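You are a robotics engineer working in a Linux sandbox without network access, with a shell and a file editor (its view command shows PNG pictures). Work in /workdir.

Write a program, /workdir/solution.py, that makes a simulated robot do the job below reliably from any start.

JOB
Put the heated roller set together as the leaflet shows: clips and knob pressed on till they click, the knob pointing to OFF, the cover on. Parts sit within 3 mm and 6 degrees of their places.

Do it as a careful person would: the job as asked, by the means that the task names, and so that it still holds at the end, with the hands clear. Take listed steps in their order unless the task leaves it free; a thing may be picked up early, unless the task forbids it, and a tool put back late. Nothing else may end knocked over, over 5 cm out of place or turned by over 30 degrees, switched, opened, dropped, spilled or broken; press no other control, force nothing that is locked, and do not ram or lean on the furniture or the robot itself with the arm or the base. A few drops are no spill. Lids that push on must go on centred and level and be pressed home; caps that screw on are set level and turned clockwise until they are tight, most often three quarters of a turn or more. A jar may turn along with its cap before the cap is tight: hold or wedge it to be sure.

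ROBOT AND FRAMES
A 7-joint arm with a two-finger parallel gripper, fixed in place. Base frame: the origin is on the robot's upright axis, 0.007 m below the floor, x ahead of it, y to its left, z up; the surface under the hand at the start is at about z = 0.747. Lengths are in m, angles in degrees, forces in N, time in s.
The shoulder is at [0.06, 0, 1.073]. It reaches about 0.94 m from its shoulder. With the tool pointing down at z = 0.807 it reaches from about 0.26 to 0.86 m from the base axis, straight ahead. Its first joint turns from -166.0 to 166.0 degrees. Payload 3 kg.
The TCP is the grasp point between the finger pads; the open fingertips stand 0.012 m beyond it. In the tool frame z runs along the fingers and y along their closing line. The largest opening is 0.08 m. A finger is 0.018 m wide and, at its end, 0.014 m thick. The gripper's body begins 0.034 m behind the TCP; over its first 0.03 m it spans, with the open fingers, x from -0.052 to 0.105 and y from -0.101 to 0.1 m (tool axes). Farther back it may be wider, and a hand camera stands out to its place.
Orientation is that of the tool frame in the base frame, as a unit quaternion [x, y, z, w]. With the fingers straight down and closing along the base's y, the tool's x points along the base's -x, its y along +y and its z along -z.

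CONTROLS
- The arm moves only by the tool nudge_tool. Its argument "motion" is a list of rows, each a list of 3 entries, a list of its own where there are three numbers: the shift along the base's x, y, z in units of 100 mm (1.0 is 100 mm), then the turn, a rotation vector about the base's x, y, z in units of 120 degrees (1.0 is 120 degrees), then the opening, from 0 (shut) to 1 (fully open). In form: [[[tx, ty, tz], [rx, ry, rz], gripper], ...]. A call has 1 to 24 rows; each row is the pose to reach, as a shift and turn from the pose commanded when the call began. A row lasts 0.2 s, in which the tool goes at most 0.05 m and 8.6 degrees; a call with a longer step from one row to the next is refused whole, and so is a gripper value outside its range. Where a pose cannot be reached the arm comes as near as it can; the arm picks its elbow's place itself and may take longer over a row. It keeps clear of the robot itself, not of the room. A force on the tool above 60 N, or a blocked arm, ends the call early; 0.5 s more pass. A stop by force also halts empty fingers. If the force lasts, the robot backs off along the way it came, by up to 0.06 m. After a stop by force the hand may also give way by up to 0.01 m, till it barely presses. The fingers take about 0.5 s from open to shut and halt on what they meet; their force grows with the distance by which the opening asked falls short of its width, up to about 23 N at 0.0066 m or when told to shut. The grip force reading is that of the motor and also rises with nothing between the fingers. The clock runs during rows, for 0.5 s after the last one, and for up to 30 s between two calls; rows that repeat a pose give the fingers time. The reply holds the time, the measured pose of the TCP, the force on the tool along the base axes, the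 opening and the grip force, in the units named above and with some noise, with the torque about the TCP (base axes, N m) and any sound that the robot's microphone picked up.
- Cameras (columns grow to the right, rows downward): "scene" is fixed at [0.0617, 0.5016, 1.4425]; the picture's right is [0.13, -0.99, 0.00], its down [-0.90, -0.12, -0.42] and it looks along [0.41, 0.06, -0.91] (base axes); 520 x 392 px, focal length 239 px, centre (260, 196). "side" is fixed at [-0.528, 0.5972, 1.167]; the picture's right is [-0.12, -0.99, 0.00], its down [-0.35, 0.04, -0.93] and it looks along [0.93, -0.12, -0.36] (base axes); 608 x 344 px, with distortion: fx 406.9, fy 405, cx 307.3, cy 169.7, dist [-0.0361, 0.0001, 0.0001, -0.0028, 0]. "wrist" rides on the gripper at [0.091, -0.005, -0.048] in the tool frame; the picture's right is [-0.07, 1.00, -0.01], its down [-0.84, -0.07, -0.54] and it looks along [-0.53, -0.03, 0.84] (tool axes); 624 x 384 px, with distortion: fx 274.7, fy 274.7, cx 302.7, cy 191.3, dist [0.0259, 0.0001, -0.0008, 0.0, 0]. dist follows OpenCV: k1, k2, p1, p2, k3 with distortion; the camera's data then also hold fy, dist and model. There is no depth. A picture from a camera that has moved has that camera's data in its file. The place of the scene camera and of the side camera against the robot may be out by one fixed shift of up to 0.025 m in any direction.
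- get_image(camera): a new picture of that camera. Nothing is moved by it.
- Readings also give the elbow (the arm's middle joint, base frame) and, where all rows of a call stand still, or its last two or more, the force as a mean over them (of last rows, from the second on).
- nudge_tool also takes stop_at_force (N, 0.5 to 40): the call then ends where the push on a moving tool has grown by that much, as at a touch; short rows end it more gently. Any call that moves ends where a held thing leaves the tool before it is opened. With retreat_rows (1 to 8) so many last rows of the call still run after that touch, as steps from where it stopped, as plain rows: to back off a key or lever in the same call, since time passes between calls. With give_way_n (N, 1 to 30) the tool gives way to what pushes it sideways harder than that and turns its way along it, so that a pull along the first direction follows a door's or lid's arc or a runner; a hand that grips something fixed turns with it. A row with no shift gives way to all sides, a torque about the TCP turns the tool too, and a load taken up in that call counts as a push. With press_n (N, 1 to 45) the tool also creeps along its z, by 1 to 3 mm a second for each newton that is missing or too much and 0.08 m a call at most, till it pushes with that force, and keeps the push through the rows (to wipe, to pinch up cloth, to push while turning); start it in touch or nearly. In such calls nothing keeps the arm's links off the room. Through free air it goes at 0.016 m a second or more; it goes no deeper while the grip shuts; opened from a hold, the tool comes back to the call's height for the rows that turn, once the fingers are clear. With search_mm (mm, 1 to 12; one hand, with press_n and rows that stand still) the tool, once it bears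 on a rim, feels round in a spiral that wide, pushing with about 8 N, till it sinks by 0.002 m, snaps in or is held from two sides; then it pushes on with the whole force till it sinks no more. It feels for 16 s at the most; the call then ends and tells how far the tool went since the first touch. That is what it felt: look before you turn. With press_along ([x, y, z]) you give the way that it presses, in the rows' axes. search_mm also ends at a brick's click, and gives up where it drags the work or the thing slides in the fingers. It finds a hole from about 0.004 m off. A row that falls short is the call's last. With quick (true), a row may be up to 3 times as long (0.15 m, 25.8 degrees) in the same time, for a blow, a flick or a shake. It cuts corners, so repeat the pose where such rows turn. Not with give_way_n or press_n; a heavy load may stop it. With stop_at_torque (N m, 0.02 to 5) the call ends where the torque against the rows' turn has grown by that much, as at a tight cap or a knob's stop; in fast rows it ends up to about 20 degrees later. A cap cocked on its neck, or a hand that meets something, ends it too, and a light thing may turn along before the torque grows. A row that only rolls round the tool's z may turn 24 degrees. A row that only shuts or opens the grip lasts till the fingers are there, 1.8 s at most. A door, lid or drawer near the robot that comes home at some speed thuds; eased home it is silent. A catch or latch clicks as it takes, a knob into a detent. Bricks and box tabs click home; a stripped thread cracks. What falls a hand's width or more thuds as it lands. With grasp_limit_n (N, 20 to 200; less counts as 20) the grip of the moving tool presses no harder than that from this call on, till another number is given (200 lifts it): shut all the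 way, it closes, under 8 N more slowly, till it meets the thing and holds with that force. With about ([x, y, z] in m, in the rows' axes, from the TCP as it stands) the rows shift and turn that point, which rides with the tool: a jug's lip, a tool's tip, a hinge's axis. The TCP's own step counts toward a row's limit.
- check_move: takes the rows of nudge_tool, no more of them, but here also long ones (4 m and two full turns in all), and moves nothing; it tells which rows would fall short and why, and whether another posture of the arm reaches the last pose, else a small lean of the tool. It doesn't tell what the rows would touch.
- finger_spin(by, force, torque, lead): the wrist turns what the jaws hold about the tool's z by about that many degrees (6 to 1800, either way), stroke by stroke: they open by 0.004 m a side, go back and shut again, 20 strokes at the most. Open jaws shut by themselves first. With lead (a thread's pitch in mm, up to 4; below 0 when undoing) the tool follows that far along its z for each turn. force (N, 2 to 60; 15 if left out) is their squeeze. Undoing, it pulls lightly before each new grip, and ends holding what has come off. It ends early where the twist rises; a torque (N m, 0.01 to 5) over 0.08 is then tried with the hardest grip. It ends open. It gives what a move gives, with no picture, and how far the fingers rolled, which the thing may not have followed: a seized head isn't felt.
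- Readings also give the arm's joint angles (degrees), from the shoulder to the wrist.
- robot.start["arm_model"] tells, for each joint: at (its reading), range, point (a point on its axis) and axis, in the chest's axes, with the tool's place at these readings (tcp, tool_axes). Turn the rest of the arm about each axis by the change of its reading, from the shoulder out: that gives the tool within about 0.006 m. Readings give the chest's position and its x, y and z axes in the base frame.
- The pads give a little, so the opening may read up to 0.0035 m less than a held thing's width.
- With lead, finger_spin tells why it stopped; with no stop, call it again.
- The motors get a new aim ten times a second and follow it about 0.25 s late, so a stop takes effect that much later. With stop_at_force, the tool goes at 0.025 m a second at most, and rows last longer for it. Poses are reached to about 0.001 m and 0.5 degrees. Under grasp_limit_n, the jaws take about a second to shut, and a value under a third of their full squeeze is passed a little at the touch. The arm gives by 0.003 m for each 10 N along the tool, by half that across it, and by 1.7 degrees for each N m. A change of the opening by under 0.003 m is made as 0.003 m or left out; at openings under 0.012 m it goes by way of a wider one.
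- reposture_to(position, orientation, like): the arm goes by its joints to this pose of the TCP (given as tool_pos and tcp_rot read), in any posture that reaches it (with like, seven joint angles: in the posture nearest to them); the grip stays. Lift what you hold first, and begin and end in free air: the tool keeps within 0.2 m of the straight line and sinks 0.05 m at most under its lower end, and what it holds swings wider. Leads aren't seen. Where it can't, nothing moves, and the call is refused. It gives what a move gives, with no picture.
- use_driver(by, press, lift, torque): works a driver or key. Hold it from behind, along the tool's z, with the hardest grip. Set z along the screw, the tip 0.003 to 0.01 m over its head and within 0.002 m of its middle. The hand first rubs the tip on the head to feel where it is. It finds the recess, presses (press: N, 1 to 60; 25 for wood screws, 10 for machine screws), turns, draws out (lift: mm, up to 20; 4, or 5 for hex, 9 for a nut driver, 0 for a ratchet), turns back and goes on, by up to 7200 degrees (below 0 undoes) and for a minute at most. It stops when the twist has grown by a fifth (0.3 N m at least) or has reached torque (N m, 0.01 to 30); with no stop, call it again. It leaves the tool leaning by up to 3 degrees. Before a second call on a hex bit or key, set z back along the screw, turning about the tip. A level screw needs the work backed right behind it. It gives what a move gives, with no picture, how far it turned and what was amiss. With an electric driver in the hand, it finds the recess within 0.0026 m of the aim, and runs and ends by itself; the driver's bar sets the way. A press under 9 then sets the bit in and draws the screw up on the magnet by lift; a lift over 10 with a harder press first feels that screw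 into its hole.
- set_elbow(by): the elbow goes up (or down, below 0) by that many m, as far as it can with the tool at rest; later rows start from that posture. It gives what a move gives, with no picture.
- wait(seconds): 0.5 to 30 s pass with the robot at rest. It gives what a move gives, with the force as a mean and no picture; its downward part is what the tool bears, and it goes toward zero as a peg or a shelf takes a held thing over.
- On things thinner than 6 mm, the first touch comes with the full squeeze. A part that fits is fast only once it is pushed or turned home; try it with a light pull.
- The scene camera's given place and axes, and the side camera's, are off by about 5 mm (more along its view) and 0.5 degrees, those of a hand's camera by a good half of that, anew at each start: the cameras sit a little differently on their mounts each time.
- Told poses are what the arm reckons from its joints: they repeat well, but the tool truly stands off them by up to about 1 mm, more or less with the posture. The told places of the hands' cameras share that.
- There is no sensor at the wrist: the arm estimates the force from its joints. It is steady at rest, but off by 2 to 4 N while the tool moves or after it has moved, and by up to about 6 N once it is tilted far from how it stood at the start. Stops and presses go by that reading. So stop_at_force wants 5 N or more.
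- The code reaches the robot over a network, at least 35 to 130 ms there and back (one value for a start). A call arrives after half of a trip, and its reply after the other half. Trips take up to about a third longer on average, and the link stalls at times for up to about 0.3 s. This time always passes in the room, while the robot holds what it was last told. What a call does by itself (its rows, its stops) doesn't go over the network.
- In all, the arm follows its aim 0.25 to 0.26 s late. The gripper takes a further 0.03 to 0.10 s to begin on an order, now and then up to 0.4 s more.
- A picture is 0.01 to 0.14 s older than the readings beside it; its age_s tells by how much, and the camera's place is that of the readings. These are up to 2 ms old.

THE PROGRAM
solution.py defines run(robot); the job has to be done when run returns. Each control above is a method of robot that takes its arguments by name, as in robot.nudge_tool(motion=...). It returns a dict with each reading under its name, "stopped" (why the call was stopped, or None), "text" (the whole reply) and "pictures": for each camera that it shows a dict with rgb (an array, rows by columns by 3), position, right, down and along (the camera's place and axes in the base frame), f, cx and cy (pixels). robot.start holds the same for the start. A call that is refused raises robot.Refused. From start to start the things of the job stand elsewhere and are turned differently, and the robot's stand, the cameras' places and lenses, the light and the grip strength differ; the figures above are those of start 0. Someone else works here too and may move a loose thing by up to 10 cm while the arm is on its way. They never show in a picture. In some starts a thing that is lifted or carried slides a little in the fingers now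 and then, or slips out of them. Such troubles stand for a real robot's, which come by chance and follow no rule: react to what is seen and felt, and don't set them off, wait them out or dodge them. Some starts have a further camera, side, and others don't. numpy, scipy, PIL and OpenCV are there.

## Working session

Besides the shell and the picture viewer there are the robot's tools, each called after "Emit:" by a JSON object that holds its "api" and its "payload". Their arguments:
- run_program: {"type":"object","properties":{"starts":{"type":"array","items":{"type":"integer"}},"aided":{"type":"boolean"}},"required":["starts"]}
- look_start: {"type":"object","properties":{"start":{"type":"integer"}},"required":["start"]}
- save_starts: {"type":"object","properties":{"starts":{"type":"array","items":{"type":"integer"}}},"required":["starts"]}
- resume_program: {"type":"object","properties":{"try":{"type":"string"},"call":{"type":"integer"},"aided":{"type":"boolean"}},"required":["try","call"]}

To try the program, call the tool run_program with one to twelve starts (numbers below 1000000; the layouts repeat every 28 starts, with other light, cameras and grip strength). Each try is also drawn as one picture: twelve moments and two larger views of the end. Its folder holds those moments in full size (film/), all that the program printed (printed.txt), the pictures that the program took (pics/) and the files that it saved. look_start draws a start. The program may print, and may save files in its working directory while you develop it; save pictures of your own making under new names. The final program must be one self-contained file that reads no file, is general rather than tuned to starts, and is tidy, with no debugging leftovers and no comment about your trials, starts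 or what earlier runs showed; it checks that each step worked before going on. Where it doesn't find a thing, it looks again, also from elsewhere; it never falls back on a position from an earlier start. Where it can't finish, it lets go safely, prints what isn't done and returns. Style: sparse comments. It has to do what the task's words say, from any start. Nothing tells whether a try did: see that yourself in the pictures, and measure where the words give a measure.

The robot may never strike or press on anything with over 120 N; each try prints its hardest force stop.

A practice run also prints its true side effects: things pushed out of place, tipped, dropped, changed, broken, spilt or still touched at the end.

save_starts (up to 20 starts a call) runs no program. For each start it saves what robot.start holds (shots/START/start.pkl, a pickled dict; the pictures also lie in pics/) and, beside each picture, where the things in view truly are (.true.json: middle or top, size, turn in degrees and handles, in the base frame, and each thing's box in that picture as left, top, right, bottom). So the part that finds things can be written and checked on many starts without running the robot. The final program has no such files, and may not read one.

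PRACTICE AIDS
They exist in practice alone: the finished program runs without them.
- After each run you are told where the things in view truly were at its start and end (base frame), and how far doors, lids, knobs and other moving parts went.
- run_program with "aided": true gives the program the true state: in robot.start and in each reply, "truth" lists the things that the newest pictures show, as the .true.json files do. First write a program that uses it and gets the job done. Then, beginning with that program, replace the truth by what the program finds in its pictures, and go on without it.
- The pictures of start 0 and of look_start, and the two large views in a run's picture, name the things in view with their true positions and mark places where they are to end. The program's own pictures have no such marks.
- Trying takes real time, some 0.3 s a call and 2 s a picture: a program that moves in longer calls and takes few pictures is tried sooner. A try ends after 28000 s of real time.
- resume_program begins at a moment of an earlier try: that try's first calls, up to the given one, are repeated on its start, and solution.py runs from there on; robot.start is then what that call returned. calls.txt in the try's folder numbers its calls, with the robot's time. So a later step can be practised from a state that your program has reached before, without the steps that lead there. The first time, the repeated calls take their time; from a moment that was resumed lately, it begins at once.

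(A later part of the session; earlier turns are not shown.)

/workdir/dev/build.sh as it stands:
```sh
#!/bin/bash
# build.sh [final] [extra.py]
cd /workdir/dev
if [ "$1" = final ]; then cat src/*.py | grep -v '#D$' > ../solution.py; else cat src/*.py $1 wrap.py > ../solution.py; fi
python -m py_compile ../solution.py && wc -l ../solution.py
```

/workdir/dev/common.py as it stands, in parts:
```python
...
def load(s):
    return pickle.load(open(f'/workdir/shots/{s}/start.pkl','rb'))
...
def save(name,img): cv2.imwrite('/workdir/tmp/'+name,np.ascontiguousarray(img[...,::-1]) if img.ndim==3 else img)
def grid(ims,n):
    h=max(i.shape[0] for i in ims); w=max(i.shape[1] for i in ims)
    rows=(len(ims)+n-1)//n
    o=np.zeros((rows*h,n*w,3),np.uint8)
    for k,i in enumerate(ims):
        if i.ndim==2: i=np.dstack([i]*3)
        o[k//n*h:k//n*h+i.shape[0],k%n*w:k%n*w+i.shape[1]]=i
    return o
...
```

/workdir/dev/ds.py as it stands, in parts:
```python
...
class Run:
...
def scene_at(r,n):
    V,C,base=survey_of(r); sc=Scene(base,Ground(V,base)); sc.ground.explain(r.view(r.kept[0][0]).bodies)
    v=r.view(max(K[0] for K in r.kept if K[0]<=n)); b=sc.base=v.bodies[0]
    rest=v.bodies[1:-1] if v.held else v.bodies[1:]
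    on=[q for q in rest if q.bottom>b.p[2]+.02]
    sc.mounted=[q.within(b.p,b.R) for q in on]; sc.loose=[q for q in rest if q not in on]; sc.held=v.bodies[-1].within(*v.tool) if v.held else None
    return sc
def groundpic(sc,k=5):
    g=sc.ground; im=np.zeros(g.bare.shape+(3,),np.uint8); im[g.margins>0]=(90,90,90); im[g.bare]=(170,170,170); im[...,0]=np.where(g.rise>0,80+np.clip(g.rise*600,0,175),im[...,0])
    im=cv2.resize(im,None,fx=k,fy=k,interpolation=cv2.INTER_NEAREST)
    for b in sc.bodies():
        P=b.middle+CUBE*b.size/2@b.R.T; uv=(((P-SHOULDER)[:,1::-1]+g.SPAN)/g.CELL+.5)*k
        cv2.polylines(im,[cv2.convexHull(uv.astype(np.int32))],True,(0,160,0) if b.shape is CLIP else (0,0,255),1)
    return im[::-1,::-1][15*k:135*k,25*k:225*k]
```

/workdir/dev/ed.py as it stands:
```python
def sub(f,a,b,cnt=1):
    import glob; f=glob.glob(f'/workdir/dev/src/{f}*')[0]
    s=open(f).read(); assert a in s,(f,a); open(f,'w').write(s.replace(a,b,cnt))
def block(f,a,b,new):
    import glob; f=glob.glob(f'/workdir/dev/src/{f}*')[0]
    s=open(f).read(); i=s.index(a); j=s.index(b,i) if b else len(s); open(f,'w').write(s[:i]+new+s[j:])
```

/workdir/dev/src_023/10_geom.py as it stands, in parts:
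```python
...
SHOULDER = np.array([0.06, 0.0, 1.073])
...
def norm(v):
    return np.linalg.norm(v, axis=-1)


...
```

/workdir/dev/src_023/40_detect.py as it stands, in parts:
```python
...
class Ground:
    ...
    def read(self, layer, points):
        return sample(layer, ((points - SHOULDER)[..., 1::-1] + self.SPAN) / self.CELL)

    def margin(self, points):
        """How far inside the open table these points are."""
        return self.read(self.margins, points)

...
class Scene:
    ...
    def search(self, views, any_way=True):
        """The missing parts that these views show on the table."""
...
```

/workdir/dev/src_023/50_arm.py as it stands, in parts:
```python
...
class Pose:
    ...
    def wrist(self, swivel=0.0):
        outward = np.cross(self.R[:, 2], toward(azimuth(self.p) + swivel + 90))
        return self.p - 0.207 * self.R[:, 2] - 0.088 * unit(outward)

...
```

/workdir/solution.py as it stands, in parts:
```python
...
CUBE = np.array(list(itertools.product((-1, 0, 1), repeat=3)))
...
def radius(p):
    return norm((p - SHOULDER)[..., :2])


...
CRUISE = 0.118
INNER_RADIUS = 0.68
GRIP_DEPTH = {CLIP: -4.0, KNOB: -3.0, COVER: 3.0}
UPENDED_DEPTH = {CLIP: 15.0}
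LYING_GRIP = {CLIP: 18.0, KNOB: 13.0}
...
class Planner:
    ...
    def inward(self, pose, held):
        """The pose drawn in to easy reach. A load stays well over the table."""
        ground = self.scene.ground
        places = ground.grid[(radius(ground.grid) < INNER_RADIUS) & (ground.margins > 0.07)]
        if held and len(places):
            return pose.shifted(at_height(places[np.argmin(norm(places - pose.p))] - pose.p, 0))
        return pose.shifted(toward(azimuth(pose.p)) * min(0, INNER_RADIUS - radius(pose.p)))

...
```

Emit:
{"api": "run_program", "payload": {"starts": [1008,1010,1016,1020,1023,1024,1025,1026,1027,1028,1032,1033]}}

```text
start 1008: the program ran to its end; ended at 710 s after 466 calls; force stops 0; side effects: none; picture: runs/023_start1008/film.png
truly, at the start (base frame, m): plum roller base middle [0.366, 0.461, 0.786], turned 44.0 degrees; pink set roller middle [0.123, 0.466, 0.777], turned -63.0 degrees; blue set roller middle [0.32, 0.669, 0.777], turned 110.0 degrees; pink set roller middle [0.08, 0.799, 0.777], turned -110.0 degrees; pink set roller middle [-0.028, 0.602, 0.777], turned -28.0 degrees; yellow set roller middle [0.328, 0.78, 0.777], turned 163.0 degrees; blue set roller middle [0.272, 0.712, 0.777], turned -19.0 degrees; yellow set roller middle [0.287, 0.319, 0.777], turned -119.0 degrees; blue set roller middle [0.005, 0.705, 0.777], turned 57.0 degrees; yellow set roller middle [0.128, 0.556, 0.777], turned -111.0 degrees; clear roller cover middle [0.673, 0.298, 0.796], turned -6.0 degrees; teal claw clip middle [0.448, 0.191, 0.757], turned -116.0 degrees; teal claw clip middle [0.472, 0.26, 0.757], turned -139.0 degrees; teal claw clip middle [0.623, 0.158, 0.757], turned -144.0 degrees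; teal claw clip middle [0.579, 0.092, 0.757], turned 162.0 degrees; cream heat knob middle [0.607, 0.494, 0.755], turned -18.0 degrees
truly, at the end (base frame, m): plum roller base middle [0.367, 0.461, 0.786], turned 44.0 degrees; pink set roller middle [0.391, 0.558, 0.814], turned -93.0 degrees; blue set roller middle [0.4, 0.491, 0.814], turned 122.0 degrees; pink set roller middle [0.35, 0.518, 0.814], turned -141.0 degrees; pink set roller middle [0.268, 0.44, 0.814], turned -59.0 degrees; yellow set roller middle [0.301, 0.396, 0.814], turned 163.0 degrees; blue set roller middle [0.309, 0.479, 0.814], turned -16.0 degrees; yellow set roller middle [0.434, 0.524, 0.814], turned 164.0 degrees; blue set roller middle [0.335, 0.427, 0.814], turned 71.0 degrees; yellow set roller middle [0.368, 0.459, 0.814], turned -142.0 degrees; clear roller cover middle [0.349, 0.479, 0.826], turned 44.0 degrees; teal claw clip middle [0.407, 0.408, 0.793], turned 45.0 degrees; teal claw clip middle [0.438, 0.438, 0.793], turned 45.0 degrees; teal claw clip middle [0.376, 0.378, 0.793], turned -136.0 degrees; teal claw clip middle [0.345, 0.348, 0.793], turned -136.0 degrees; cream heat knob middle [0.479, 0.48, 0.786], turned 44.0 degrees
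Setback with the clip: the part is not where it was.
Setback with the clip: the part is not where it was.
The roller set is put together.

start 1010: the program ran to its end; ended at 725 s after 480 calls; force stops 0; side effects: none; picture: runs/023_start1010/film.png
truly, at the start (base frame, m): plum roller base middle [0.545, 0.375, 0.772], turned 146.0 degrees; pink set roller middle [0.463, 0.571, 0.764], turned -32.0 degrees; blue set roller middle [0.267, 0.649, 0.764], turned 169.0 degrees; pink set roller middle [0.124, 0.578, 0.764], turned -116.0 degrees; pink set roller middle [0.276, 0.534, 0.764], turned -65.0 degrees; yellow set roller middle [0.511, 0.628, 0.764], turned -62.0 degrees; blue set roller middle [0.378, 0.57, 0.764], turned 1.0 degrees; yellow set roller middle [0.372, 0.315, 0.764], turned -61.0 degrees; blue set roller middle [0.293, 0.78, 0.764], turned -112.0 degrees; yellow set roller middle [0.585, 0.509, 0.764], turned 120.0 degrees; clear roller cover middle [0.931, 0.168, 0.782], turned 137.0 degrees; teal claw clip middle [0.75, 0.333, 0.745], turned 150.0 degrees; teal claw clip middle [0.723, 0.149, 0.745], turned 128.0 degrees; teal claw clip middle [0.754, 0.078, 0.745], turned -135.0 degrees; teal claw clip middle [0.664, 0.155, 0.745], turned 37.0 degrees; cream heat knob middle [0.332, 0.492, 0.742], turned 168.0 degrees
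truly, at the end (base frame, m): plum roller base middle [0.545, 0.375, 0.772], turned 146.0 degrees; pink set roller middle [0.584, 0.286, 0.799], turned -50.0 degrees; blue set roller middle [0.509, 0.401, 0.799], turned 134.0 degrees; pink set roller middle [0.447, 0.379, 0.799], turned -121.0 degrees; pink set roller middle [0.493, 0.348, 0.799], turned -99.0 degrees; yellow set roller middle [0.472, 0.427, 0.799], turned -36.0 degrees; blue set roller middle [0.583, 0.351, 0.799], turned -19.0 degrees; yellow set roller middle [0.546, 0.376, 0.799], turned -126.0 degrees; blue set roller middle [0.538, 0.317, 0.799], turned 154.0 degrees; yellow set roller middle [0.62, 0.326, 0.799], turned 55.0 degrees; clear roller cover middle [0.532, 0.354, 0.811], turned 146.0 degrees; teal claw clip middle [0.657, 0.377, 0.78], turned -35.0 degrees; teal claw clip middle [0.588, 0.424, 0.78], turned -34.0 degrees; teal claw clip middle [0.553, 0.447, 0.78], turned -34.0 degrees; teal claw clip middle [0.622, 0.4, 0.78], turned 146.0 degrees; cream heat knob middle [0.505, 0.478, 0.773], turned 145.0 degrees
Setback with the cover: the part is not where it was.
The roller set is put together.

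start 1016: the program ran to its end; ended at 809 s after 511 calls; force stops 0; side effects: none; picture: runs/023_start1016/film.png
truly, at the start (base frame, m): plum roller base middle [0.538, 0.467, 0.771], turned -47.0 degrees; pink set roller middle [0.574, 0.654, 0.763], turned 20.0 degrees; blue set roller middle [0.336, 0.627, 0.763], turned 110.0 degrees; pink set roller middle [0.375, 0.326, 0.763], turned 74.0 degrees; pink set roller middle [0.333, 0.713, 0.763], turned 81.0 degrees; yellow set roller middle [0.201, 0.687, 0.763], turned -30.0 degrees; blue set roller middle [0.516, 0.766, 0.763], turned 95.0 degrees; yellow set roller middle [0.184, 0.567, 0.763], turned -120.0 degrees; blue set roller middle [0.32, 0.494, 0.763], turned -167.0 degrees; yellow set roller middle [0.636, 0.556, 0.763], turned 34.0 degrees; clear roller cover middle [0.86, 0.296, 0.781], turned -19.0 degrees; teal claw clip middle [0.626, 0.238, 0.743], turned -161.0 degrees; teal claw clip middle [0.448, 0.36, 0.743], turned -153.0 degrees; teal claw clip middle [0.574, 0.176, 0.743], turned 147.0 degrees; teal claw clip middle [0.429, 0.269, 0.743], turned 144.0 degrees; cream heat knob middle [0.707, 0.228, 0.74], turned -13.0 degrees
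truly, at the end (base frame, m): plum roller base middle [0.539, 0.467, 0.771], turned -47.0 degrees; pink set roller middle [0.52, 0.565, 0.799], turned 63.0 degrees; blue set roller middle [0.506, 0.5, 0.799], turned 93.0 degrees; pink set roller middle [0.635, 0.441, 0.799], turned 73.0 degrees; pink set roller middle [0.597, 0.483, 0.799], turned 78.0 degrees; yellow set roller middle [0.538, 0.466, 0.799], turned -152.0 degrees; blue set roller middle [0.569, 0.433, 0.799], turned 92.0 degrees; yellow set roller middle [0.601, 0.4, 0.799], turned -137.0 degrees; blue set roller middle [0.558, 0.523, 0.799], turned -154.0 degrees; yellow set roller middle [0.475, 0.533, 0.799], turned 4.0 degrees; clear roller cover middle [0.558, 0.484, 0.81], turned 133.0 degrees; teal claw clip middle [0.515, 0.396, 0.778], turned 134.0 degrees; teal claw clip middle [0.427, 0.49, 0.778], turned -47.0 degrees; teal claw clip middle [0.486, 0.428, 0.778], turned 133.0 degrees; teal claw clip middle [0.457, 0.459, 0.778], turned 134.0 degrees; cream heat knob middle [0.557, 0.355, 0.771], turned -46.0 degrees
Setback with the clip: the part is not where it was.
Setback with the clip: the part is not where it was.
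Setback with the clip: the part could not be gripped.
The roller set is put together.

start 1020: the program ran to its end; ended at 729 s after 463 calls; force stops 0; side effects: none; picture: runs/023_start1020/film.png
truly, at the start (base frame, m): plum roller base middle [0.516, 0.589, 0.773], turned -154.0 degrees; pink set roller middle [0.639, 0.345, 0.765], turned 123.0 degrees; blue set roller middle [0.304, 0.814, 0.765], turned -153.0 degrees; pink set roller middle [0.287, 0.475, 0.765], turned 170.0 degrees; pink set roller middle [0.312, 0.577, 0.765], turned -71.0 degrees; yellow set roller middle [0.293, 0.707, 0.765], turned 151.0 degrees; blue set roller middle [0.14, 0.583, 0.765], turned -7.0 degrees; yellow set roller middle [0.407, 0.757, 0.765], turned -59.0 degrees; blue set roller middle [0.215, 0.567, 0.765], turned 19.0 degrees; yellow set roller middle [0.339, 0.691, 0.765], turned 175.0 degrees; clear roller cover middle [0.891, 0.194, 0.783], turned 130.0 degrees; teal claw clip middle [0.71, 0.101, 0.744], turned -133.0 degrees; teal claw clip middle [0.576, 0.324, 0.744], turned -111.0 degrees; teal claw clip middle [0.569, 0.214, 0.744], turned 141.0 degrees; teal claw clip middle [0.646, 0.107, 0.744], turned -170.0 degrees; cream heat knob middle [0.708, 0.166, 0.742], turned -8.0 degrees
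truly, at the end (base frame, m): plum roller base middle [0.491, 0.557, 0.773], turned -152.0 degrees; pink set roller middle [0.491, 0.497, 0.801], turned 152.0 degrees; blue set roller middle [0.542, 0.524, 0.801], turned -154.0 degrees; pink set roller middle [0.44, 0.47, 0.801], turned 153.0 degrees; pink set roller middle [0.592, 0.551, 0.801], turned -88.0 degrees; yellow set roller middle [0.408, 0.516, 0.801], turned -136.0 degrees; blue set roller middle [0.449, 0.538, 0.801], turned -24.0 degrees; yellow set roller middle [0.573, 0.603, 0.801], turned -61.0 degrees; blue set roller middle [0.532, 0.582, 0.801], turned 47.0 degrees; yellow set roller middle [0.49, 0.56, 0.801], turned 111.0 degrees; clear roller cover middle [0.503, 0.535, 0.813], turned -152.0 degrees; teal claw clip middle [0.428, 0.6, 0.781], turned 29.0 degrees; teal claw clip middle [0.543, 0.661, 0.781], turned -152.0 degrees; teal claw clip middle [0.505, 0.641, 0.781], turned 27.0 degrees; teal claw clip middle [0.467, 0.621, 0.781], turned 27.0 degrees; cream heat knob middle [0.377, 0.57, 0.774], turned -152.0 degrees
Setback with the clip: the part could not be gripped.
Setback with the clip: the part is not where it was.
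The roller set is put together.

start 1023: the program ran to its end; ended at 712 s after 467 calls; force stops 0; side effects: none; picture: runs/023_start1023/film.png
truly, at the start (base frame, m): plum roller base middle [0.471, 0.444, 0.774], turned -47.0 degrees; pink set roller middle [0.112, 0.722, 0.766], turned -2.0 degrees; blue set roller middle [0.259, 0.526, 0.766], turned -49.0 degrees; pink set roller middle [0.242, 0.359, 0.766], turned -23.0 degrees; pink set roller middle [0.448, 0.664, 0.766], turned 148.0 degrees; yellow set roller middle [0.329, 0.318, 0.766], turned -118.0 degrees; blue set roller middle [-0.002, 0.605, 0.766], turned -90.0 degrees; yellow set roller middle [0.137, 0.58, 0.766], turned 34.0 degrees; blue set roller middle [0.205, 0.458, 0.766], turned 48.0 degrees; yellow set roller middle [0.099, 0.636, 0.766], turned 116.0 degrees; clear roller cover middle [0.87, 0.311, 0.785], turned 132.0 degrees; teal claw clip middle [0.651, 0.13, 0.745], turned 102.0 degrees; teal claw clip middle [0.696, -0.002, 0.745], turned -138.0 degrees; teal claw clip middle [0.683, 0.433, 0.745], turned -41.0 degrees; teal claw clip middle [0.461, 0.199, 0.745], turned 38.0 degrees; cream heat knob middle [0.564, 0.21, 0.743], turned -34.0 degrees
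truly, at the end (base frame, m): plum roller base middle [0.472, 0.444, 0.774], turned -47.0 degrees; pink set roller middle [0.53, 0.46, 0.802], turned -18.0 degrees; blue set roller middle [0.491, 0.502, 0.802], turned -51.0 degrees; pink set roller middle [0.57, 0.417, 0.802], turned -55.0 degrees; pink set roller middle [0.451, 0.544, 0.802], turned 147.0 degrees; yellow set roller middle [0.406, 0.511, 0.802], turned -15.0 degrees; blue set roller middle [0.502, 0.408, 0.802], turned -166.0 degrees; yellow set roller middle [0.534, 0.374, 0.802], turned 16.0 degrees; blue set roller middle [0.438, 0.477, 0.802], turned 30.0 degrees; yellow set roller middle [0.47, 0.443, 0.802], turned -5.0 degrees; clear roller cover middle [0.492, 0.462, 0.814], turned 133.0 degrees; teal claw clip middle [0.417, 0.404, 0.782], turned -47.0 degrees; teal claw clip middle [0.447, 0.372, 0.782], turned -46.0 degrees; teal claw clip middle [0.387, 0.436, 0.782], turned 132.0 degrees; teal claw clip middle [0.357, 0.468, 0.782], turned 133.0 degrees; cream heat knob middle [0.489, 0.329, 0.775], turned -47.0 degrees
Setback with the clip: a part slipped out of the fingers.
The roller set is put together.

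start 1024: the program ran to its end; ended at 804 s after 496 calls; force stops 0; side effects: none; picture: runs/023_start1024/film.png
truly, at the start (base frame, m): plum roller base middle [0.591, 0.358, 0.778], turned -49.0 degrees; pink set roller middle [0.416, 0.274, 0.77], turned 174.0 degrees; blue set roller middle [0.417, 0.363, 0.77], turned 96.0 degrees; pink set roller middle [0.357, 0.547, 0.77], turned -49.0 degrees; pink set roller middle [0.451, 0.629, 0.77], turned -22.0 degrees; yellow set roller middle [0.344, 0.444, 0.77], turned -3.0 degrees; blue set roller middle [0.293, 0.594, 0.77], turned -66.0 degrees; yellow set roller middle [0.371, 0.624, 0.77], turned 15.0 degrees; blue set roller middle [0.604, 0.562, 0.77], turned 117.0 degrees; yellow set roller middle [0.467, 0.578, 0.77], turned -52.0 degrees; clear roller cover middle [0.821, 0.041, 0.788], turned -57.0 degrees; teal claw clip middle [0.725, 0.43, 0.751], turned -142.0 degrees; teal claw clip middle [0.8, 0.217, 0.751], turned 150.0 degrees; teal claw clip middle [0.682, 0.059, 0.751], turned -126.0 degrees; teal claw clip middle [0.603, -0.023, 0.751], turned -51.0 degrees; cream heat knob middle [0.694, -0.076, 0.749], turned 6.0 degrees
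truly, at the end (base frame, m): plum roller base middle [0.564, 0.329, 0.778], turned -63.0 degrees; pink set roller middle [0.646, 0.28, 0.804], turned 142.0 degrees; blue set roller middle [0.582, 0.289, 0.804], turned 63.0 degrees; pink set roller middle [0.572, 0.424, 0.804], turned -83.0 degrees; pink set roller middle [0.621, 0.328, 0.804], turned -25.0 degrees; yellow set roller middle [0.562, 0.328, 0.804], turned -94.0 degrees; blue set roller middle [0.542, 0.367, 0.804], turned -100.0 degrees; yellow set roller middle [0.522, 0.406, 0.804], turned 87.0 degrees; blue set roller middle [0.596, 0.375, 0.804], turned 145.0 degrees; yellow set roller middle [0.602, 0.25, 0.804], turned -55.0 degrees; clear roller cover middle [0.586, 0.34, 0.816], turned -63.0 degrees; teal claw clip middle [0.466, 0.379, 0.785], turned -63.0 degrees; teal claw clip middle [0.523, 0.27, 0.785], turned 117.0 degrees; teal claw clip middle [0.504, 0.306, 0.785], turned 118.0 degrees; teal claw clip middle [0.485, 0.343, 0.785], turned 117.0 degrees; cream heat knob middle [0.55, 0.221, 0.778], turned -63.0 degrees
Setback with the clip: a part slipped out of the fingers.
Setback with the clip: a part slipped out of the fingers.
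The roller set is put together.

start 1025: the program ran to its end; ended at 667 s after 450 calls; force stops 0; side effects: none; picture: runs/023_start1025/film.png
truly, at the start (base frame, m): plum roller base middle [0.353, 0.527, 0.779], turned 73.0 degrees; pink set roller middle [0.079, 0.608, 0.771], turned -33.0 degrees; blue set roller middle [0.024, 0.748, 0.771], turned -123.0 degrees; pink set roller middle [0.277, 0.334, 0.771], turned 83.0 degrees; pink set roller middle [0.21, 0.339, 0.771], turned 160.0 degrees; yellow set roller middle [0.123, 0.683, 0.771], turned 15.0 degrees; blue set roller middle [0.203, 0.629, 0.771], turned -105.0 degrees; yellow set roller middle [0.136, 0.374, 0.771], turned 110.0 degrees; blue set roller middle [0.223, 0.711, 0.771], turned 92.0 degrees; yellow set roller middle [0.182, 0.41, 0.771], turned 115.0 degrees; clear roller cover middle [0.706, 0.363, 0.789], turned -123.0 degrees; teal claw clip middle [0.528, 0.51, 0.752], turned -20.0 degrees; teal claw clip middle [0.612, 0.507, 0.752], turned -85.0 degrees; teal claw clip middle [0.666, 0.091, 0.752], turned 79.0 degrees; teal claw clip middle [0.469, 0.489, 0.752], turned -93.0 degrees; cream heat knob middle [0.485, 0.4, 0.749], turned -48.0 degrees
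truly, at the end (base frame, m): plum roller base middle [0.353, 0.527, 0.779], turned 73.0 degrees; pink set roller middle [0.312, 0.568, 0.806], turned -49.0 degrees; blue set roller middle [0.341, 0.484, 0.806], turned 130.0 degrees; pink set roller middle [0.327, 0.621, 0.806], turned 126.0 degrees; pink set roller middle [0.28, 0.462, 0.806], turned 158.0 degrees; yellow set roller middle [0.355, 0.527, 0.806], turned 13.0 degrees; blue set roller middle [0.368, 0.569, 0.806], turned -77.0 degrees; yellow set roller middle [0.329, 0.442, 0.806], turned 124.0 degrees; blue set roller middle [0.295, 0.515, 0.806], turned 91.0 degrees; yellow set roller middle [0.38, 0.612, 0.806], turned 53.0 degrees; clear roller cover middle [0.33, 0.535, 0.818], turned -107.0 degrees; teal claw clip middle [0.413, 0.501, 0.786], turned 74.0 degrees; teal claw clip middle [0.401, 0.461, 0.786], turned 74.0 degrees; teal claw clip middle [0.389, 0.421, 0.786], turned 74.0 degrees; teal claw clip middle [0.425, 0.541, 0.786], turned -106.0 degrees; cream heat knob middle [0.439, 0.597, 0.78], turned 75.0 degrees
Setback with the clip: the part is not where it was.
Setback with the cover: the part is not where it was.
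The roller set is put together.

start 1026: the program ran to its end; ended at 688 s after 434 calls; force stops 0; side effects: none; picture: runs/023_start1026/film.png
truly, at the start (base frame, m): plum roller base middle [0.421, 0.498, 0.771], turned -8.0 degrees; pink set roller middle [0.338, 0.736, 0.763], turned -178.0 degrees; blue set roller middle [0.236, 0.622, 0.763], turned 156.0 degrees; pink set roller middle [0.099, 0.557, 0.763], turned 79.0 degrees; pink set roller middle [0.193, 0.703, 0.763], turned -157.0 degrees; yellow set roller middle [0.197, 0.529, 0.763], turned 17.0 degrees; blue set roller middle [0.076, 0.449, 0.763], turned -112.0 degrees; yellow set roller middle [0.021, 0.485, 0.763], turned -142.0 degrees; blue set roller middle [-0.055, 0.57, 0.763], turned 116.0 degrees; yellow set roller middle [0.067, 0.641, 0.763], turned -94.0 degrees; clear roller cover middle [0.736, 0.293, 0.782], turned 148.0 degrees; teal claw clip middle [0.476, 0.136, 0.742], turned 5.0 degrees; teal claw clip middle [0.564, 0.169, 0.742], turned 163.0 degrees; teal claw clip middle [0.67, 0.085, 0.742], turned 25.0 degrees; teal claw clip middle [0.503, 0.27, 0.742], turned 55.0 degrees; cream heat knob middle [0.299, 0.344, 0.74], turned 122.0 degrees
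truly, at the end (base frame, m): plum roller base middle [0.421, 0.498, 0.771], turned -8.0 degrees; pink set roller middle [0.514, 0.539, 0.8], turned 159.0 degrees; blue set roller middle [0.4, 0.555, 0.8], turned 103.0 degrees; pink set roller middle [0.343, 0.564, 0.8], turned 56.0 degrees; pink set roller middle [0.457, 0.547, 0.8], turned 136.0 degrees; yellow set roller middle [0.513, 0.483, 0.8], turned 53.0 degrees; blue set roller middle [0.467, 0.489, 0.8], turned -135.0 degrees; yellow set roller middle [0.328, 0.509, 0.8], turned 135.0 degrees; blue set roller middle [0.374, 0.503, 0.8], turned 78.0 degrees; yellow set roller middle [0.421, 0.496, 0.8], turned -176.0 degrees; clear roller cover middle [0.425, 0.524, 0.812], turned 172.0 degrees; teal claw clip middle [0.36, 0.439, 0.779], turned 172.0 degrees; teal claw clip middle [0.404, 0.433, 0.779], turned -9.0 degrees; teal claw clip middle [0.317, 0.445, 0.779], turned -8.0 degrees; teal claw clip middle [0.447, 0.426, 0.779], turned -9.0 degrees; cream heat knob middle [0.506, 0.42, 0.772], turned -9.0 degrees
Setback with the clip: the part is not where it was.
The roller set is put together.

start 1027: the program ran to its end; ended at 681 s after 456 calls; force stops 0; side effects: none; picture: runs/023_start1027/film.png
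truly, at the start (base frame, m): plum roller base middle [0.406, 0.52, 0.778], turned -50.0 degrees; pink set roller middle [-0.01, 0.815, 0.77], turned 77.0 degrees; blue set roller middle [0.023, 0.549, 0.77], turned 86.0 degrees; pink set roller middle [0.203, 0.547, 0.77], turned -94.0 degrees; pink set roller middle [0.193, 0.431, 0.77], turned -32.0 degrees; yellow set roller middle [0.161, 0.617, 0.77], turned 154.0 degrees; blue set roller middle [0.415, 0.302, 0.77], turned 13.0 degrees; yellow set roller middle [0.219, 0.714, 0.77], turned -133.0 degrees; blue set roller middle [0.174, 0.838, 0.77], turned 66.0 degrees; yellow set roller middle [0.028, 0.713, 0.77], turned -159.0 degrees; clear roller cover middle [0.699, 0.244, 0.788], turned 84.0 degrees; teal claw clip middle [0.606, 0.522, 0.749], turned 14.0 degrees; teal claw clip middle [0.533, 0.147, 0.749], turned -116.0 degrees; teal claw clip middle [0.339, 0.326, 0.749], turned -73.0 degrees; teal claw clip middle [0.425, 0.224, 0.749], turned -49.0 degrees; cream heat knob middle [0.301, 0.694, 0.747], turned -68.0 degrees
truly, at the end (base frame, m): plum roller base middle [0.406, 0.52, 0.778], turned -50.0 degrees; pink set roller middle [0.501, 0.489, 0.806], turned 71.0 degrees; blue set roller middle [0.433, 0.484, 0.806], turned 5.0 degrees; pink set roller middle [0.391, 0.619, 0.806], turned -99.0 degrees; pink set roller middle [0.465, 0.532, 0.806], turned -52.0 degrees; yellow set roller middle [0.345, 0.59, 0.806], turned 133.0 degrees; blue set roller middle [0.428, 0.576, 0.806], turned 39.0 degrees; yellow set roller middle [0.405, 0.518, 0.806], turned -78.0 degrees; blue set roller middle [0.375, 0.554, 0.806], turned 61.0 degrees; yellow set roller middle [0.463, 0.448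, 0.806], turned 165.0 degrees; clear roller cover middle [0.425, 0.537, 0.818], turned 130.0 degrees; teal claw clip middle [0.322, 0.516, 0.785], turned -49.0 degrees; teal claw clip middle [0.377, 0.45, 0.785], turned 130.0 degrees; teal claw clip middle [0.294, 0.549, 0.785], turned 130.0 degrees; teal claw clip middle [0.35, 0.483, 0.785], turned 130.0 degrees; cream heat knob middle [0.417, 0.406, 0.779], turned -50.0 degrees
Setback with the clip: the part is not where it was.
The roller set is put together.

start 1028: the program ran to its end; ended at 733 s after 462 calls; force stops 0; side effects: none; picture: runs/023_start1028/film.png
truly, at the start (base frame, m): plum roller base middle [0.604, -0.147, 0.779], turned -10.0 degrees; pink set roller middle [0.687, 0.005, 0.771], turned -82.0 degrees; blue set roller middle [0.72, 0.139, 0.771], turned -59.0 degrees; pink set roller middle [0.602, 0.066, 0.771], turned -96.0 degrees; pink set roller middle [0.586, 0.198, 0.771], turned 95.0 degrees; yellow set roller middle [0.435, 0.12, 0.771], turned 94.0 degrees; blue set roller middle [0.385, -0.115, 0.771], turned -156.0 degrees; yellow set roller middle [0.685, 0.179, 0.771], turned 118.0 degrees; blue set roller middle [0.462, 0.066, 0.771], turned -76.0 degrees; yellow set roller middle [0.554, 0.268, 0.771], turned -144.0 degrees; clear roller cover middle [0.581, -0.376, 0.789], turned -26.0 degrees; teal claw clip middle [0.44, -0.29, 0.752], turned -150.0 degrees; teal claw clip middle [0.547, 0.073, 0.752], turned -154.0 degrees; teal claw clip middle [0.401, -0.23, 0.752], turned 68.0 degrees; teal claw clip middle [0.356, -0.152, 0.752], turned -138.0 degrees; cream heat knob middle [0.321, -0.408, 0.749], turned -174.0 degrees
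truly, at the end (base frame, m): plum roller base middle [0.604, -0.147, 0.779], turned -9.0 degrees; pink set roller middle [0.693, -0.11, 0.806], turned -92.0 degrees; blue set roller middle [0.559, -0.141, 0.806], turned -128.0 degrees; pink set roller middle [0.639, -0.101, 0.806], turned -121.0 degrees; pink set roller middle [0.532, -0.084, 0.806], turned 55.0 degrees; yellow set roller middle [0.691, -0.163, 0.806], turned -5.0 degrees; blue set roller middle [0.647, -0.156, 0.806], turned -106.0 degrees; yellow set roller middle [0.603, -0.149, 0.806], turned 109.0 degrees; blue set roller middle [0.586, -0.092, 0.806], turned -130.0 degrees; yellow set roller middle [0.517, -0.135, 0.806], turned -154.0 degrees; clear roller cover middle [0.609, -0.124, 0.817], turned -9.0 degrees; teal claw clip middle [0.504, -0.196, 0.786], turned -10.0 degrees; teal claw clip middle [0.627, -0.216, 0.786], turned -10.0 degrees; teal claw clip middle [0.586, -0.209, 0.786], turned -9.0 degrees; teal claw clip middle [0.545, -0.202, 0.786], turned 171.0 degrees; cream heat knob middle [0.683, -0.223, 0.779], turned -9.0 degrees
Setback with the blue roller: the part could not be gripped.
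Setback with the clip: the part is not where it was.
The roller set is put together.

start 1032: the program ran to its end; ended at 825 s after 452 calls; force stops 0; side effects: none; picture: runs/023_start1032/film.png
truly, at the start (base frame, m): plum roller base middle [0.605, 0.467, 0.783], turned -145.0 degrees; pink set roller middle [0.412, 0.644, 0.775], turned 61.0 degrees; blue set roller middle [0.482, 0.328, 0.775], turned -115.0 degrees; pink set roller middle [0.191, 0.629, 0.775], turned -32.0 degrees; pink set roller middle [0.6, 0.676, 0.775], turned -43.0 degrees; yellow set roller middle [0.271, 0.569, 0.775], turned 99.0 degrees; blue set roller middle [0.485, 0.616, 0.775], turned -172.0 degrees; yellow set roller middle [0.308, 0.697, 0.775], turned 144.0 degrees; blue set roller middle [0.463, 0.555, 0.775], turned 20.0 degrees; yellow set roller middle [0.283, 0.773, 0.775], turned 58.0 degrees; clear roller cover middle [0.881, 0.287, 0.793], turned 140.0 degrees; teal claw clip middle [0.73, 0.263, 0.756], turned -29.0 degrees; teal claw clip middle [0.808, 0.097, 0.756], turned -21.0 degrees; teal claw clip middle [0.764, -0.022, 0.756], turned -88.0 degrees; teal claw clip middle [0.668, 0.18, 0.756], turned 121.0 degrees; cream heat knob middle [0.834, 0.198, 0.754], turned -96.0 degrees
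truly, at the end (base frame, m): plum roller base middle [0.605, 0.467, 0.783], turned -145.0 degrees; pink set roller middle [0.612, 0.41, 0.81], turned 35.0 degrees; blue set roller middle [0.64, 0.495, 0.81], turned -136.0 degrees; pink set roller middle [0.568, 0.379, 0.81], turned -86.0 degrees; pink set roller middle [0.701, 0.473, 0.81], turned -38.0 degrees; yellow set roller middle [0.676, 0.519, 0.81], turned 89.0 degrees; blue set roller middle [0.568, 0.443, 0.81], turned -151.0 degrees; yellow set roller middle [0.605, 0.469, 0.81], turned 119.0 degrees; blue set roller middle [0.657, 0.442, 0.81], turned 10.0 degrees; yellow set roller middle [0.532, 0.418, 0.81], turned -12.0 degrees; clear roller cover middle [0.881, 0.287, 0.793], turned 140.0 degrees; teal claw clip middle [0.642, 0.571, 0.79], turned 36.0 degrees; teal claw clip middle [0.575, 0.524, 0.79], turned -146.0 degrees; teal claw clip middle [0.16, -0.172, 0.062], turned 76.0 degrees; teal claw clip middle [0.608, 0.547, 0.79], turned -145.0 degrees; cream heat knob middle [0.834, 0.198, 0.754], turned -96.0 degrees
Setback with the clip: the part is not where it was.
Setback with the clip: the part is not where it was.
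Setback with the clip: a part slipped out of the fingers.
Stopped because no clip was found. Not put on: 1 x clip, 1 x knob, 1 x cover.

start 1033: the program ran to its end; ended at 649 s after 426 calls; force stops 0; side effects: none; picture: runs/023_start1033/film.png
truly, at the start (base frame, m): plum roller base middle [0.46, 0.358, 0.778], turned -165.0 degrees; pink set roller middle [0.14, 0.588, 0.769], turned 6.0 degrees; blue set roller middle [0.081, 0.695, 0.769], turned -49.0 degrees; pink set roller middle [0.202, 0.672, 0.769], turned -37.0 degrees; pink set roller middle [0.134, 0.701, 0.769], turned 146.0 degrees; yellow set roller middle [0.18, 0.504, 0.769], turned 146.0 degrees; blue set roller middle [0.298, 0.834, 0.769], turned 155.0 degrees; yellow set roller middle [0.259, 0.803, 0.769], turned -4.0 degrees; blue set roller middle [0.239, 0.574, 0.769], turned 102.0 degrees; yellow set roller middle [0.218, 0.399, 0.769], turned 40.0 degrees; clear roller cover middle [0.789, 0.325, 0.788], turned 71.0 degrees; teal claw clip middle [0.32, 0.494, 0.749], turned 33.0 degrees; teal claw clip middle [0.632, 0.082, 0.749], turned -18.0 degrees; teal claw clip middle [0.511, 0.15, 0.749], turned -177.0 degrees; teal claw clip middle [0.673, -0.025, 0.749], turned -114.0 degrees; cream heat knob middle [0.625, 0.162, 0.747], turned 78.0 degrees
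truly, at the end (base frame, m): plum roller base middle [0.549, 0.333, 0.778], turned -158.0 degrees; pink set roller middle [0.647, 0.317, 0.805], turned -32.0 degrees; blue set roller middle [0.505, 0.317, 0.805], turned -72.0 degrees; pink set roller middle [0.542, 0.274, 0.805], turned -90.0 degrees; pink set roller middle [0.49, 0.252, 0.805], turned 64.0 degrees; yellow set roller middle [0.548, 0.334, 0.805], turned 108.0 degrees; blue set roller middle [0.594, 0.295, 0.805], turned 162.0 degrees; yellow set roller middle [0.462, 0.3, 0.805], turned -86.0 degrees; blue set roller middle [0.59, 0.353, 0.805], turned 35.0 degrees; yellow set roller middle [0.633, 0.37, 0.805], turned 20.0 degrees; clear roller cover middle [0.559, 0.31, 0.817], turned 22.0 degrees; teal claw clip middle [0.61, 0.43, 0.785], turned -158.0 degrees; teal claw clip middle [0.57, 0.414, 0.785], turned 22.0 degrees; teal claw clip middle [0.53, 0.398, 0.785], turned 22.0 degrees; teal claw clip middle [0.491, 0.381, 0.785], turned 22.0 degrees; cream heat knob middle [0.437, 0.357, 0.778], turned -158.0 degrees
The roller set is put together.
```

```bash
cd /workdir; ls runs/023_start1032/film; ls runs/023_start1032/pics | tail -4; ls runs/023_start1032/pics | wc -l; python - <<'EOF'
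import glob,json,numpy as np
L=open('/workdir/runs/023_start1032/calls.txt').read().split('\n'); G=[l for l in L if 'get_image' in l]
F=sorted(glob.glob('/workdir/runs/023_start1032/pics/*wrist.json'))
print(len(G),len(F))
for f,g in list(zip(F[::-1],G[::-1]))[::-1][-40:-22]:
    j=json.load(open(f)); print(f.split('/')[-1],g[:14],np.round(j['position'],3),np.round(j['along'],2))
EOF
```

```text
00_0s.png
01_22s.png
02_88s.png
03_115s.png
04_147s.png
05_188s.png
06_260s.png
07_327s.png
08_408s.png
09_505s.png
10_718s.png
11_825s.png
494_wrist.json
494_wrist.png
496_wrist.json
496_wrist.png
236
115 115
370_wrist.json 331 529.3 s ge [0.574 0.16  1.012] [ 0.39  0.1  -0.91]
373_wrist.json 333 533.8 s ge [0.613 0.251 1.01 ] [ 0.16 -0.37 -0.91]
376_wrist.json 336 541.1 s ge [0.657 0.105 1.011] [-0.03  0.4  -0.91]
378_wrist.json 338 546.3 s ge [0.726 0.185 1.012] [-0.4   0.01 -0.91]
381_wrist.json 341 557.0 s ge [0.58  0.108 0.891] [ 0.58  0.6  -0.56]
389_wrist.json 348 568.7 s ge [0.308 0.48  0.986] [-0.02 -0.36 -0.93]
396_wrist.json 355 578.5 s ge [0.299 0.401 0.926] [ 0.1   0.55 -0.83]
402_wrist.json 361 588.4 s ge [0.504 0.476 0.949] [ 0.47  0.3  -0.83]
404_wrist.json 363 590.5 s ge [0.503 0.474 0.882] [ 0.47  0.3  -0.83]
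411_wrist.json 369 597.4 s ge [0.502 0.474 0.926] [ 0.47  0.3  -0.83]
422_wrist.json 380 607.9 s ge [0.501 0.473 0.926] [ 0.47  0.3  -0.83]
425_wrist.json 383 616.8 s ge [ 0.663 -0.024  0.892] [ 0.83  0.01 -0.56]
435_wrist.json 392 632.5 s ge [0.352 0.336 1.012] [ 0.28  0.29 -0.91]
437_wrist.json 394 636.9 s ge [0.338 0.433 1.01 ] [ 0.34 -0.23 -0.91]
440_wrist.json 397 643.2 s ge [0.453 0.332 1.012] [-0.23  0.33 -0.92]
442_wrist.json 399 646.9 s ge [0.47  0.438 1.011] [-0.35 -0.21 -0.91]
446_wrist.json 402 683.3 s ge [0.369 0.039 1.137] [ 0.33  0.24 -0.91]
448_wrist.json 404 686.5 s ge [0.288 0.215 1.139] [ 0.12  0.38 -0.92]
```

View /workdir/runs/023_start1032/film.png

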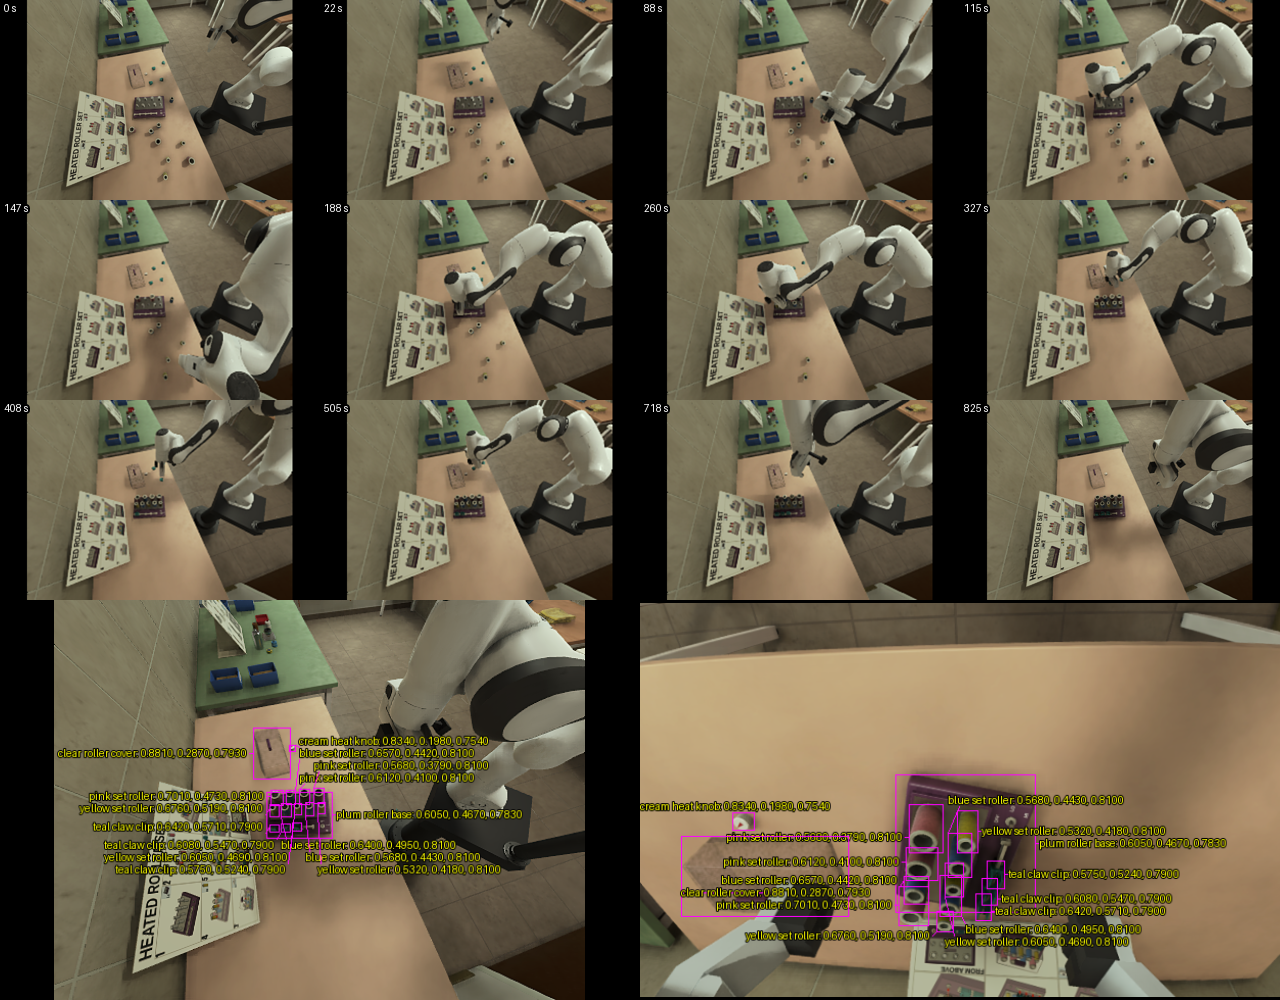

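```bash
cd /workdir/dev; cat > tedge.py <<'EOF'
from ds import *
import sys,re
from multiprocessing import Pool
def one(d):
    r=Run(os.path.basename(d)); sc=scene_at(r,r.kept[0][0]); g=sc.ground; N=[l.split() for l in open(d+'/notes.txt')]
    prev=None; M=[]; paths={}
    for k,(n,a,o) in enumerate(r.log):
        if n!='nudge_tool': continue
        if prev and prev['finger_gap']>.008 and a['motion'][0][2]==0 and len(a['motion'])>2:
            P=np.array(prev['tool_pos'])+np.array([[0,0,0]]+[m[0] for m in a['motion']])/10
            P=P[:np.argmin(norm(P-o['tool_pos']))+1]; paths[k+1]=P; M+=list(g.margin(P[P[:,2]>g.height+.08]))
        prev=o
    M=np.array(M); D=[]
    for i,l in enumerate(N):
        if 'slipped' in l:
            P=paths[max(c for c in paths if c<=int(l[0]))]
            f=next((q for q in N[i:] if q[1]=='found' and q[2]==l[2]),None)
            if f:
                c=np.array(list(map(float,re.search(r'B\((\S+) (\S+) (\S+)',' '.join(f)).groups())))
                D.append('%s%.0f/%.0f/h%.0f'%(l[2][:2],norm((P[-5:]-c)[:,:2]).min()*100,norm((P[-1]-c)[:2])*100,(P[-1,2]-g.height)*100))
    s=int(d.split('start')[1]); return s%28,len(M),[round(100*np.mean(M<t)) for t in (.04,.07,.1,.13)],D
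if __name__=='__main__':
    R=Pool(2).map(one,[d for a in sys.argv[1:] for d in glob.glob(f'/workdir/runs/{a}_*')],1); seen=set()
    for s,n,m,D in sorted(R):
        if s not in seen: print(s,n,m,end=' | ')
        seen.add(s)
    print('\nmean',np.mean([m for _,_,m,_ in R],0)); print(' '.join(sorted(x for *_,D in R for x in D)))
EOF
timeout 570 python tedge.py 016 019 021; python - <<'EOF'
from ds import *
r=Run('019_start80'); sc=scene_at(r,r.kept[0][0]); im=np.ascontiguousarray(groundpic(sc)); g=sc.ground; prev=None; k=5; H=g.bare.shape[0]*k
for n,a,o in r.log:
    if n!='nudge_tool': continue
    if prev and prev['finger_gap']>.008 and a['motion'][0][2]==0:
        P=np.array(prev['tool_pos'])+np.array([[0,0,0]]+[m[0] for m in a['motion']])/10
        uv=H-(((P-SHOULDER)[:,1::-1]+g.SPAN)/g.CELL+.5)*k-[25*k,15*k]; cv2.polylines(im,[uv.astype(np.int32)],False,(255,255,0),1)
    prev=o
save('a.png',im)
EOF
```

```text
0 748 [0, 3, 16, 45] | 1 708 [1, 3, 12, 37] | 2 723 [0, 2, 15, 28] | 3 676 [0, 2, 13, 33] | 4 737 [0, 8, 20, 50] | 5 704 [0, 1, 5, 18] | 6 679 [0, 3, 19, 33] | 7 661 [2, 8, 21, 55] | 8 754 [1, 4, 9, 38] | 9 874 [1, 5, 12, 19] | 10 683 [0, 2, 12, 23] | 11 668 [1, 3, 9, 31] | 12 716 [1, 6, 22, 37] | 13 686 [0, 2, 12, 27] | 14 692 [0, 3, 8, 23] | 16 723 [1, 3, 15, 37] | 17 703 [1, 3, 16, 32] | 18 666 [0, 3, 9, 25] | 19 678 [1, 4, 13, 31] | 20 763 [0, 2, 6, 14] | 21 691 [1, 1, 7, 28] | 22 682 [1, 3, 10, 25] | 23 670 [0, 10, 31, 55] | 24 840 [1, 2, 7, 36] | 25 370 [0, 0, 3, 17] | 26 715 [1, 2, 4, 14] | 27 709 [2, 4, 9, 28] | 
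mean [ 0.639  3.361 12.194 31.111]
bl0/0/h13 bl0/5/h17 bl10/10/h17 bl12/12/h8 bl2/4/h17 bl4/4/h17 bl4/9/h17 bl5/5/h17 cl0/0/h4 cl1/1/h10 cl1/1/h11 cl1/2/h16 cl1/3/h13 cl11/11/h13 cl2/2/h15 cl2/2/h9 cl2/3/h15 cl2/5/h16 cl3/3/h12 cl3/3/h4 cl3/5/h13 cl3/5/h15 cl3/5/h15 cl4/4/h13 cl4/4/h14 cl4/4/h6 co0/0/h15 co0/5/h21 co4/4/h21 pi0/0/h13 pi0/0/h15 pi1/1/h13 pi1/1/h17 pi3/3/h6 pi7/7/h17 pi7/7/h17 pi8/8/h15 ye0/0/h11 ye0/0/h13 ye0/0/h17 ye4/4/h17 ye4/5/h17 ye5/7/h17
```

View /workdir/tmp/a.png

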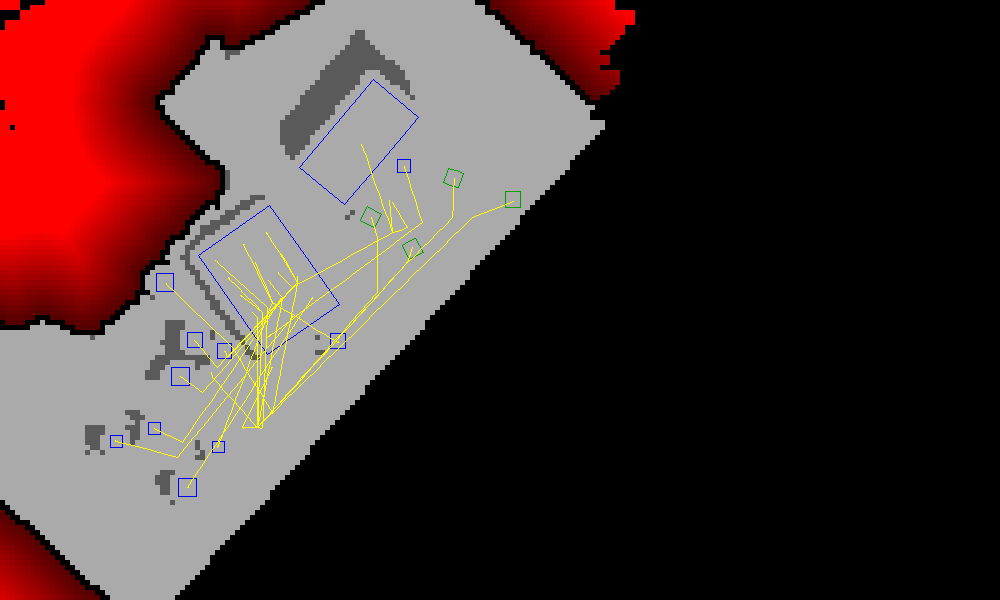

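```bash
cd /workdir/dev; cat > /tmp/e.py <<'EOF'
from ed import *
sub('60','(ground.margins > 0.07)]','(ground.margins > EDGE_MARGIN)]')
sub('60','INNER_RADIUS = 0.68\n','INNER_RADIUS = 0.68\nEDGE_MARGIN = 0.11\n')
EOF
PYTHONPATH=. python /tmp/e.py; ./build.sh; for d in ../runs/023_*; do echo -n "$(grep -m1 check_move $d/calls.txt | cut -d' ' -f1) "; done; echo; cat > tm.py <<'EOF'
from ds import *
from multiprocessing import Pool
def one(d):
    r=Run(os.path.basename(d)); sc=scene_at(r,r.kept[0][0]); g=sc.ground; b=sc.base
    P=g.grid[(radius(g.grid)<INNER_RADIUS)&(g.margins>EDGE_MARGIN)]
    return int(d.split('start')[1])%28,len(P),round(100*float(g.margin(b.middle+CUBE*b.size/2@b.R.T)[radius(b.middle+CUBE*b.size/2@b.R.T)<radius(b.p)].min()))
if __name__=='__main__':
    D={int(d.split('start')[1])%28:d for a in ('014','016','019','021') for d in glob.glob(f'/workdir/runs/{a}_*')}
    print(sorted(Pool(2).map(one,D.values(),1)))
EOF
python tm.py
```

```text
1748 ../solution.py
29 29 30 29 29 29 30 29 30 29 30 29 
[(0, 1526, 7), (1, 1969, 15), (2, 1124, 11), (3, 1281, 13), (4, 1099, 17), (5, 2164, 15), (6, 1757, 17), (7, 1182, 13), (8, 1035, 16), (9, 1748, 17), (10, 1994, 16), (11, 1715, 16), (12, 690, 15), (13, 1549, 10), (14, 1544, 11), (15, 1895, 17), (16, 1354, 14), (17, 1765, 14), (18, 1948, 17), (19, 1370, 14), (20, 2215, 16), (21, 1291, 16), (22, 1731, 14), (23, 919, 16), (24, 875, 16), (25, 1725, 6), (26, 2160, 18), (27, 1591, 15)]
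```

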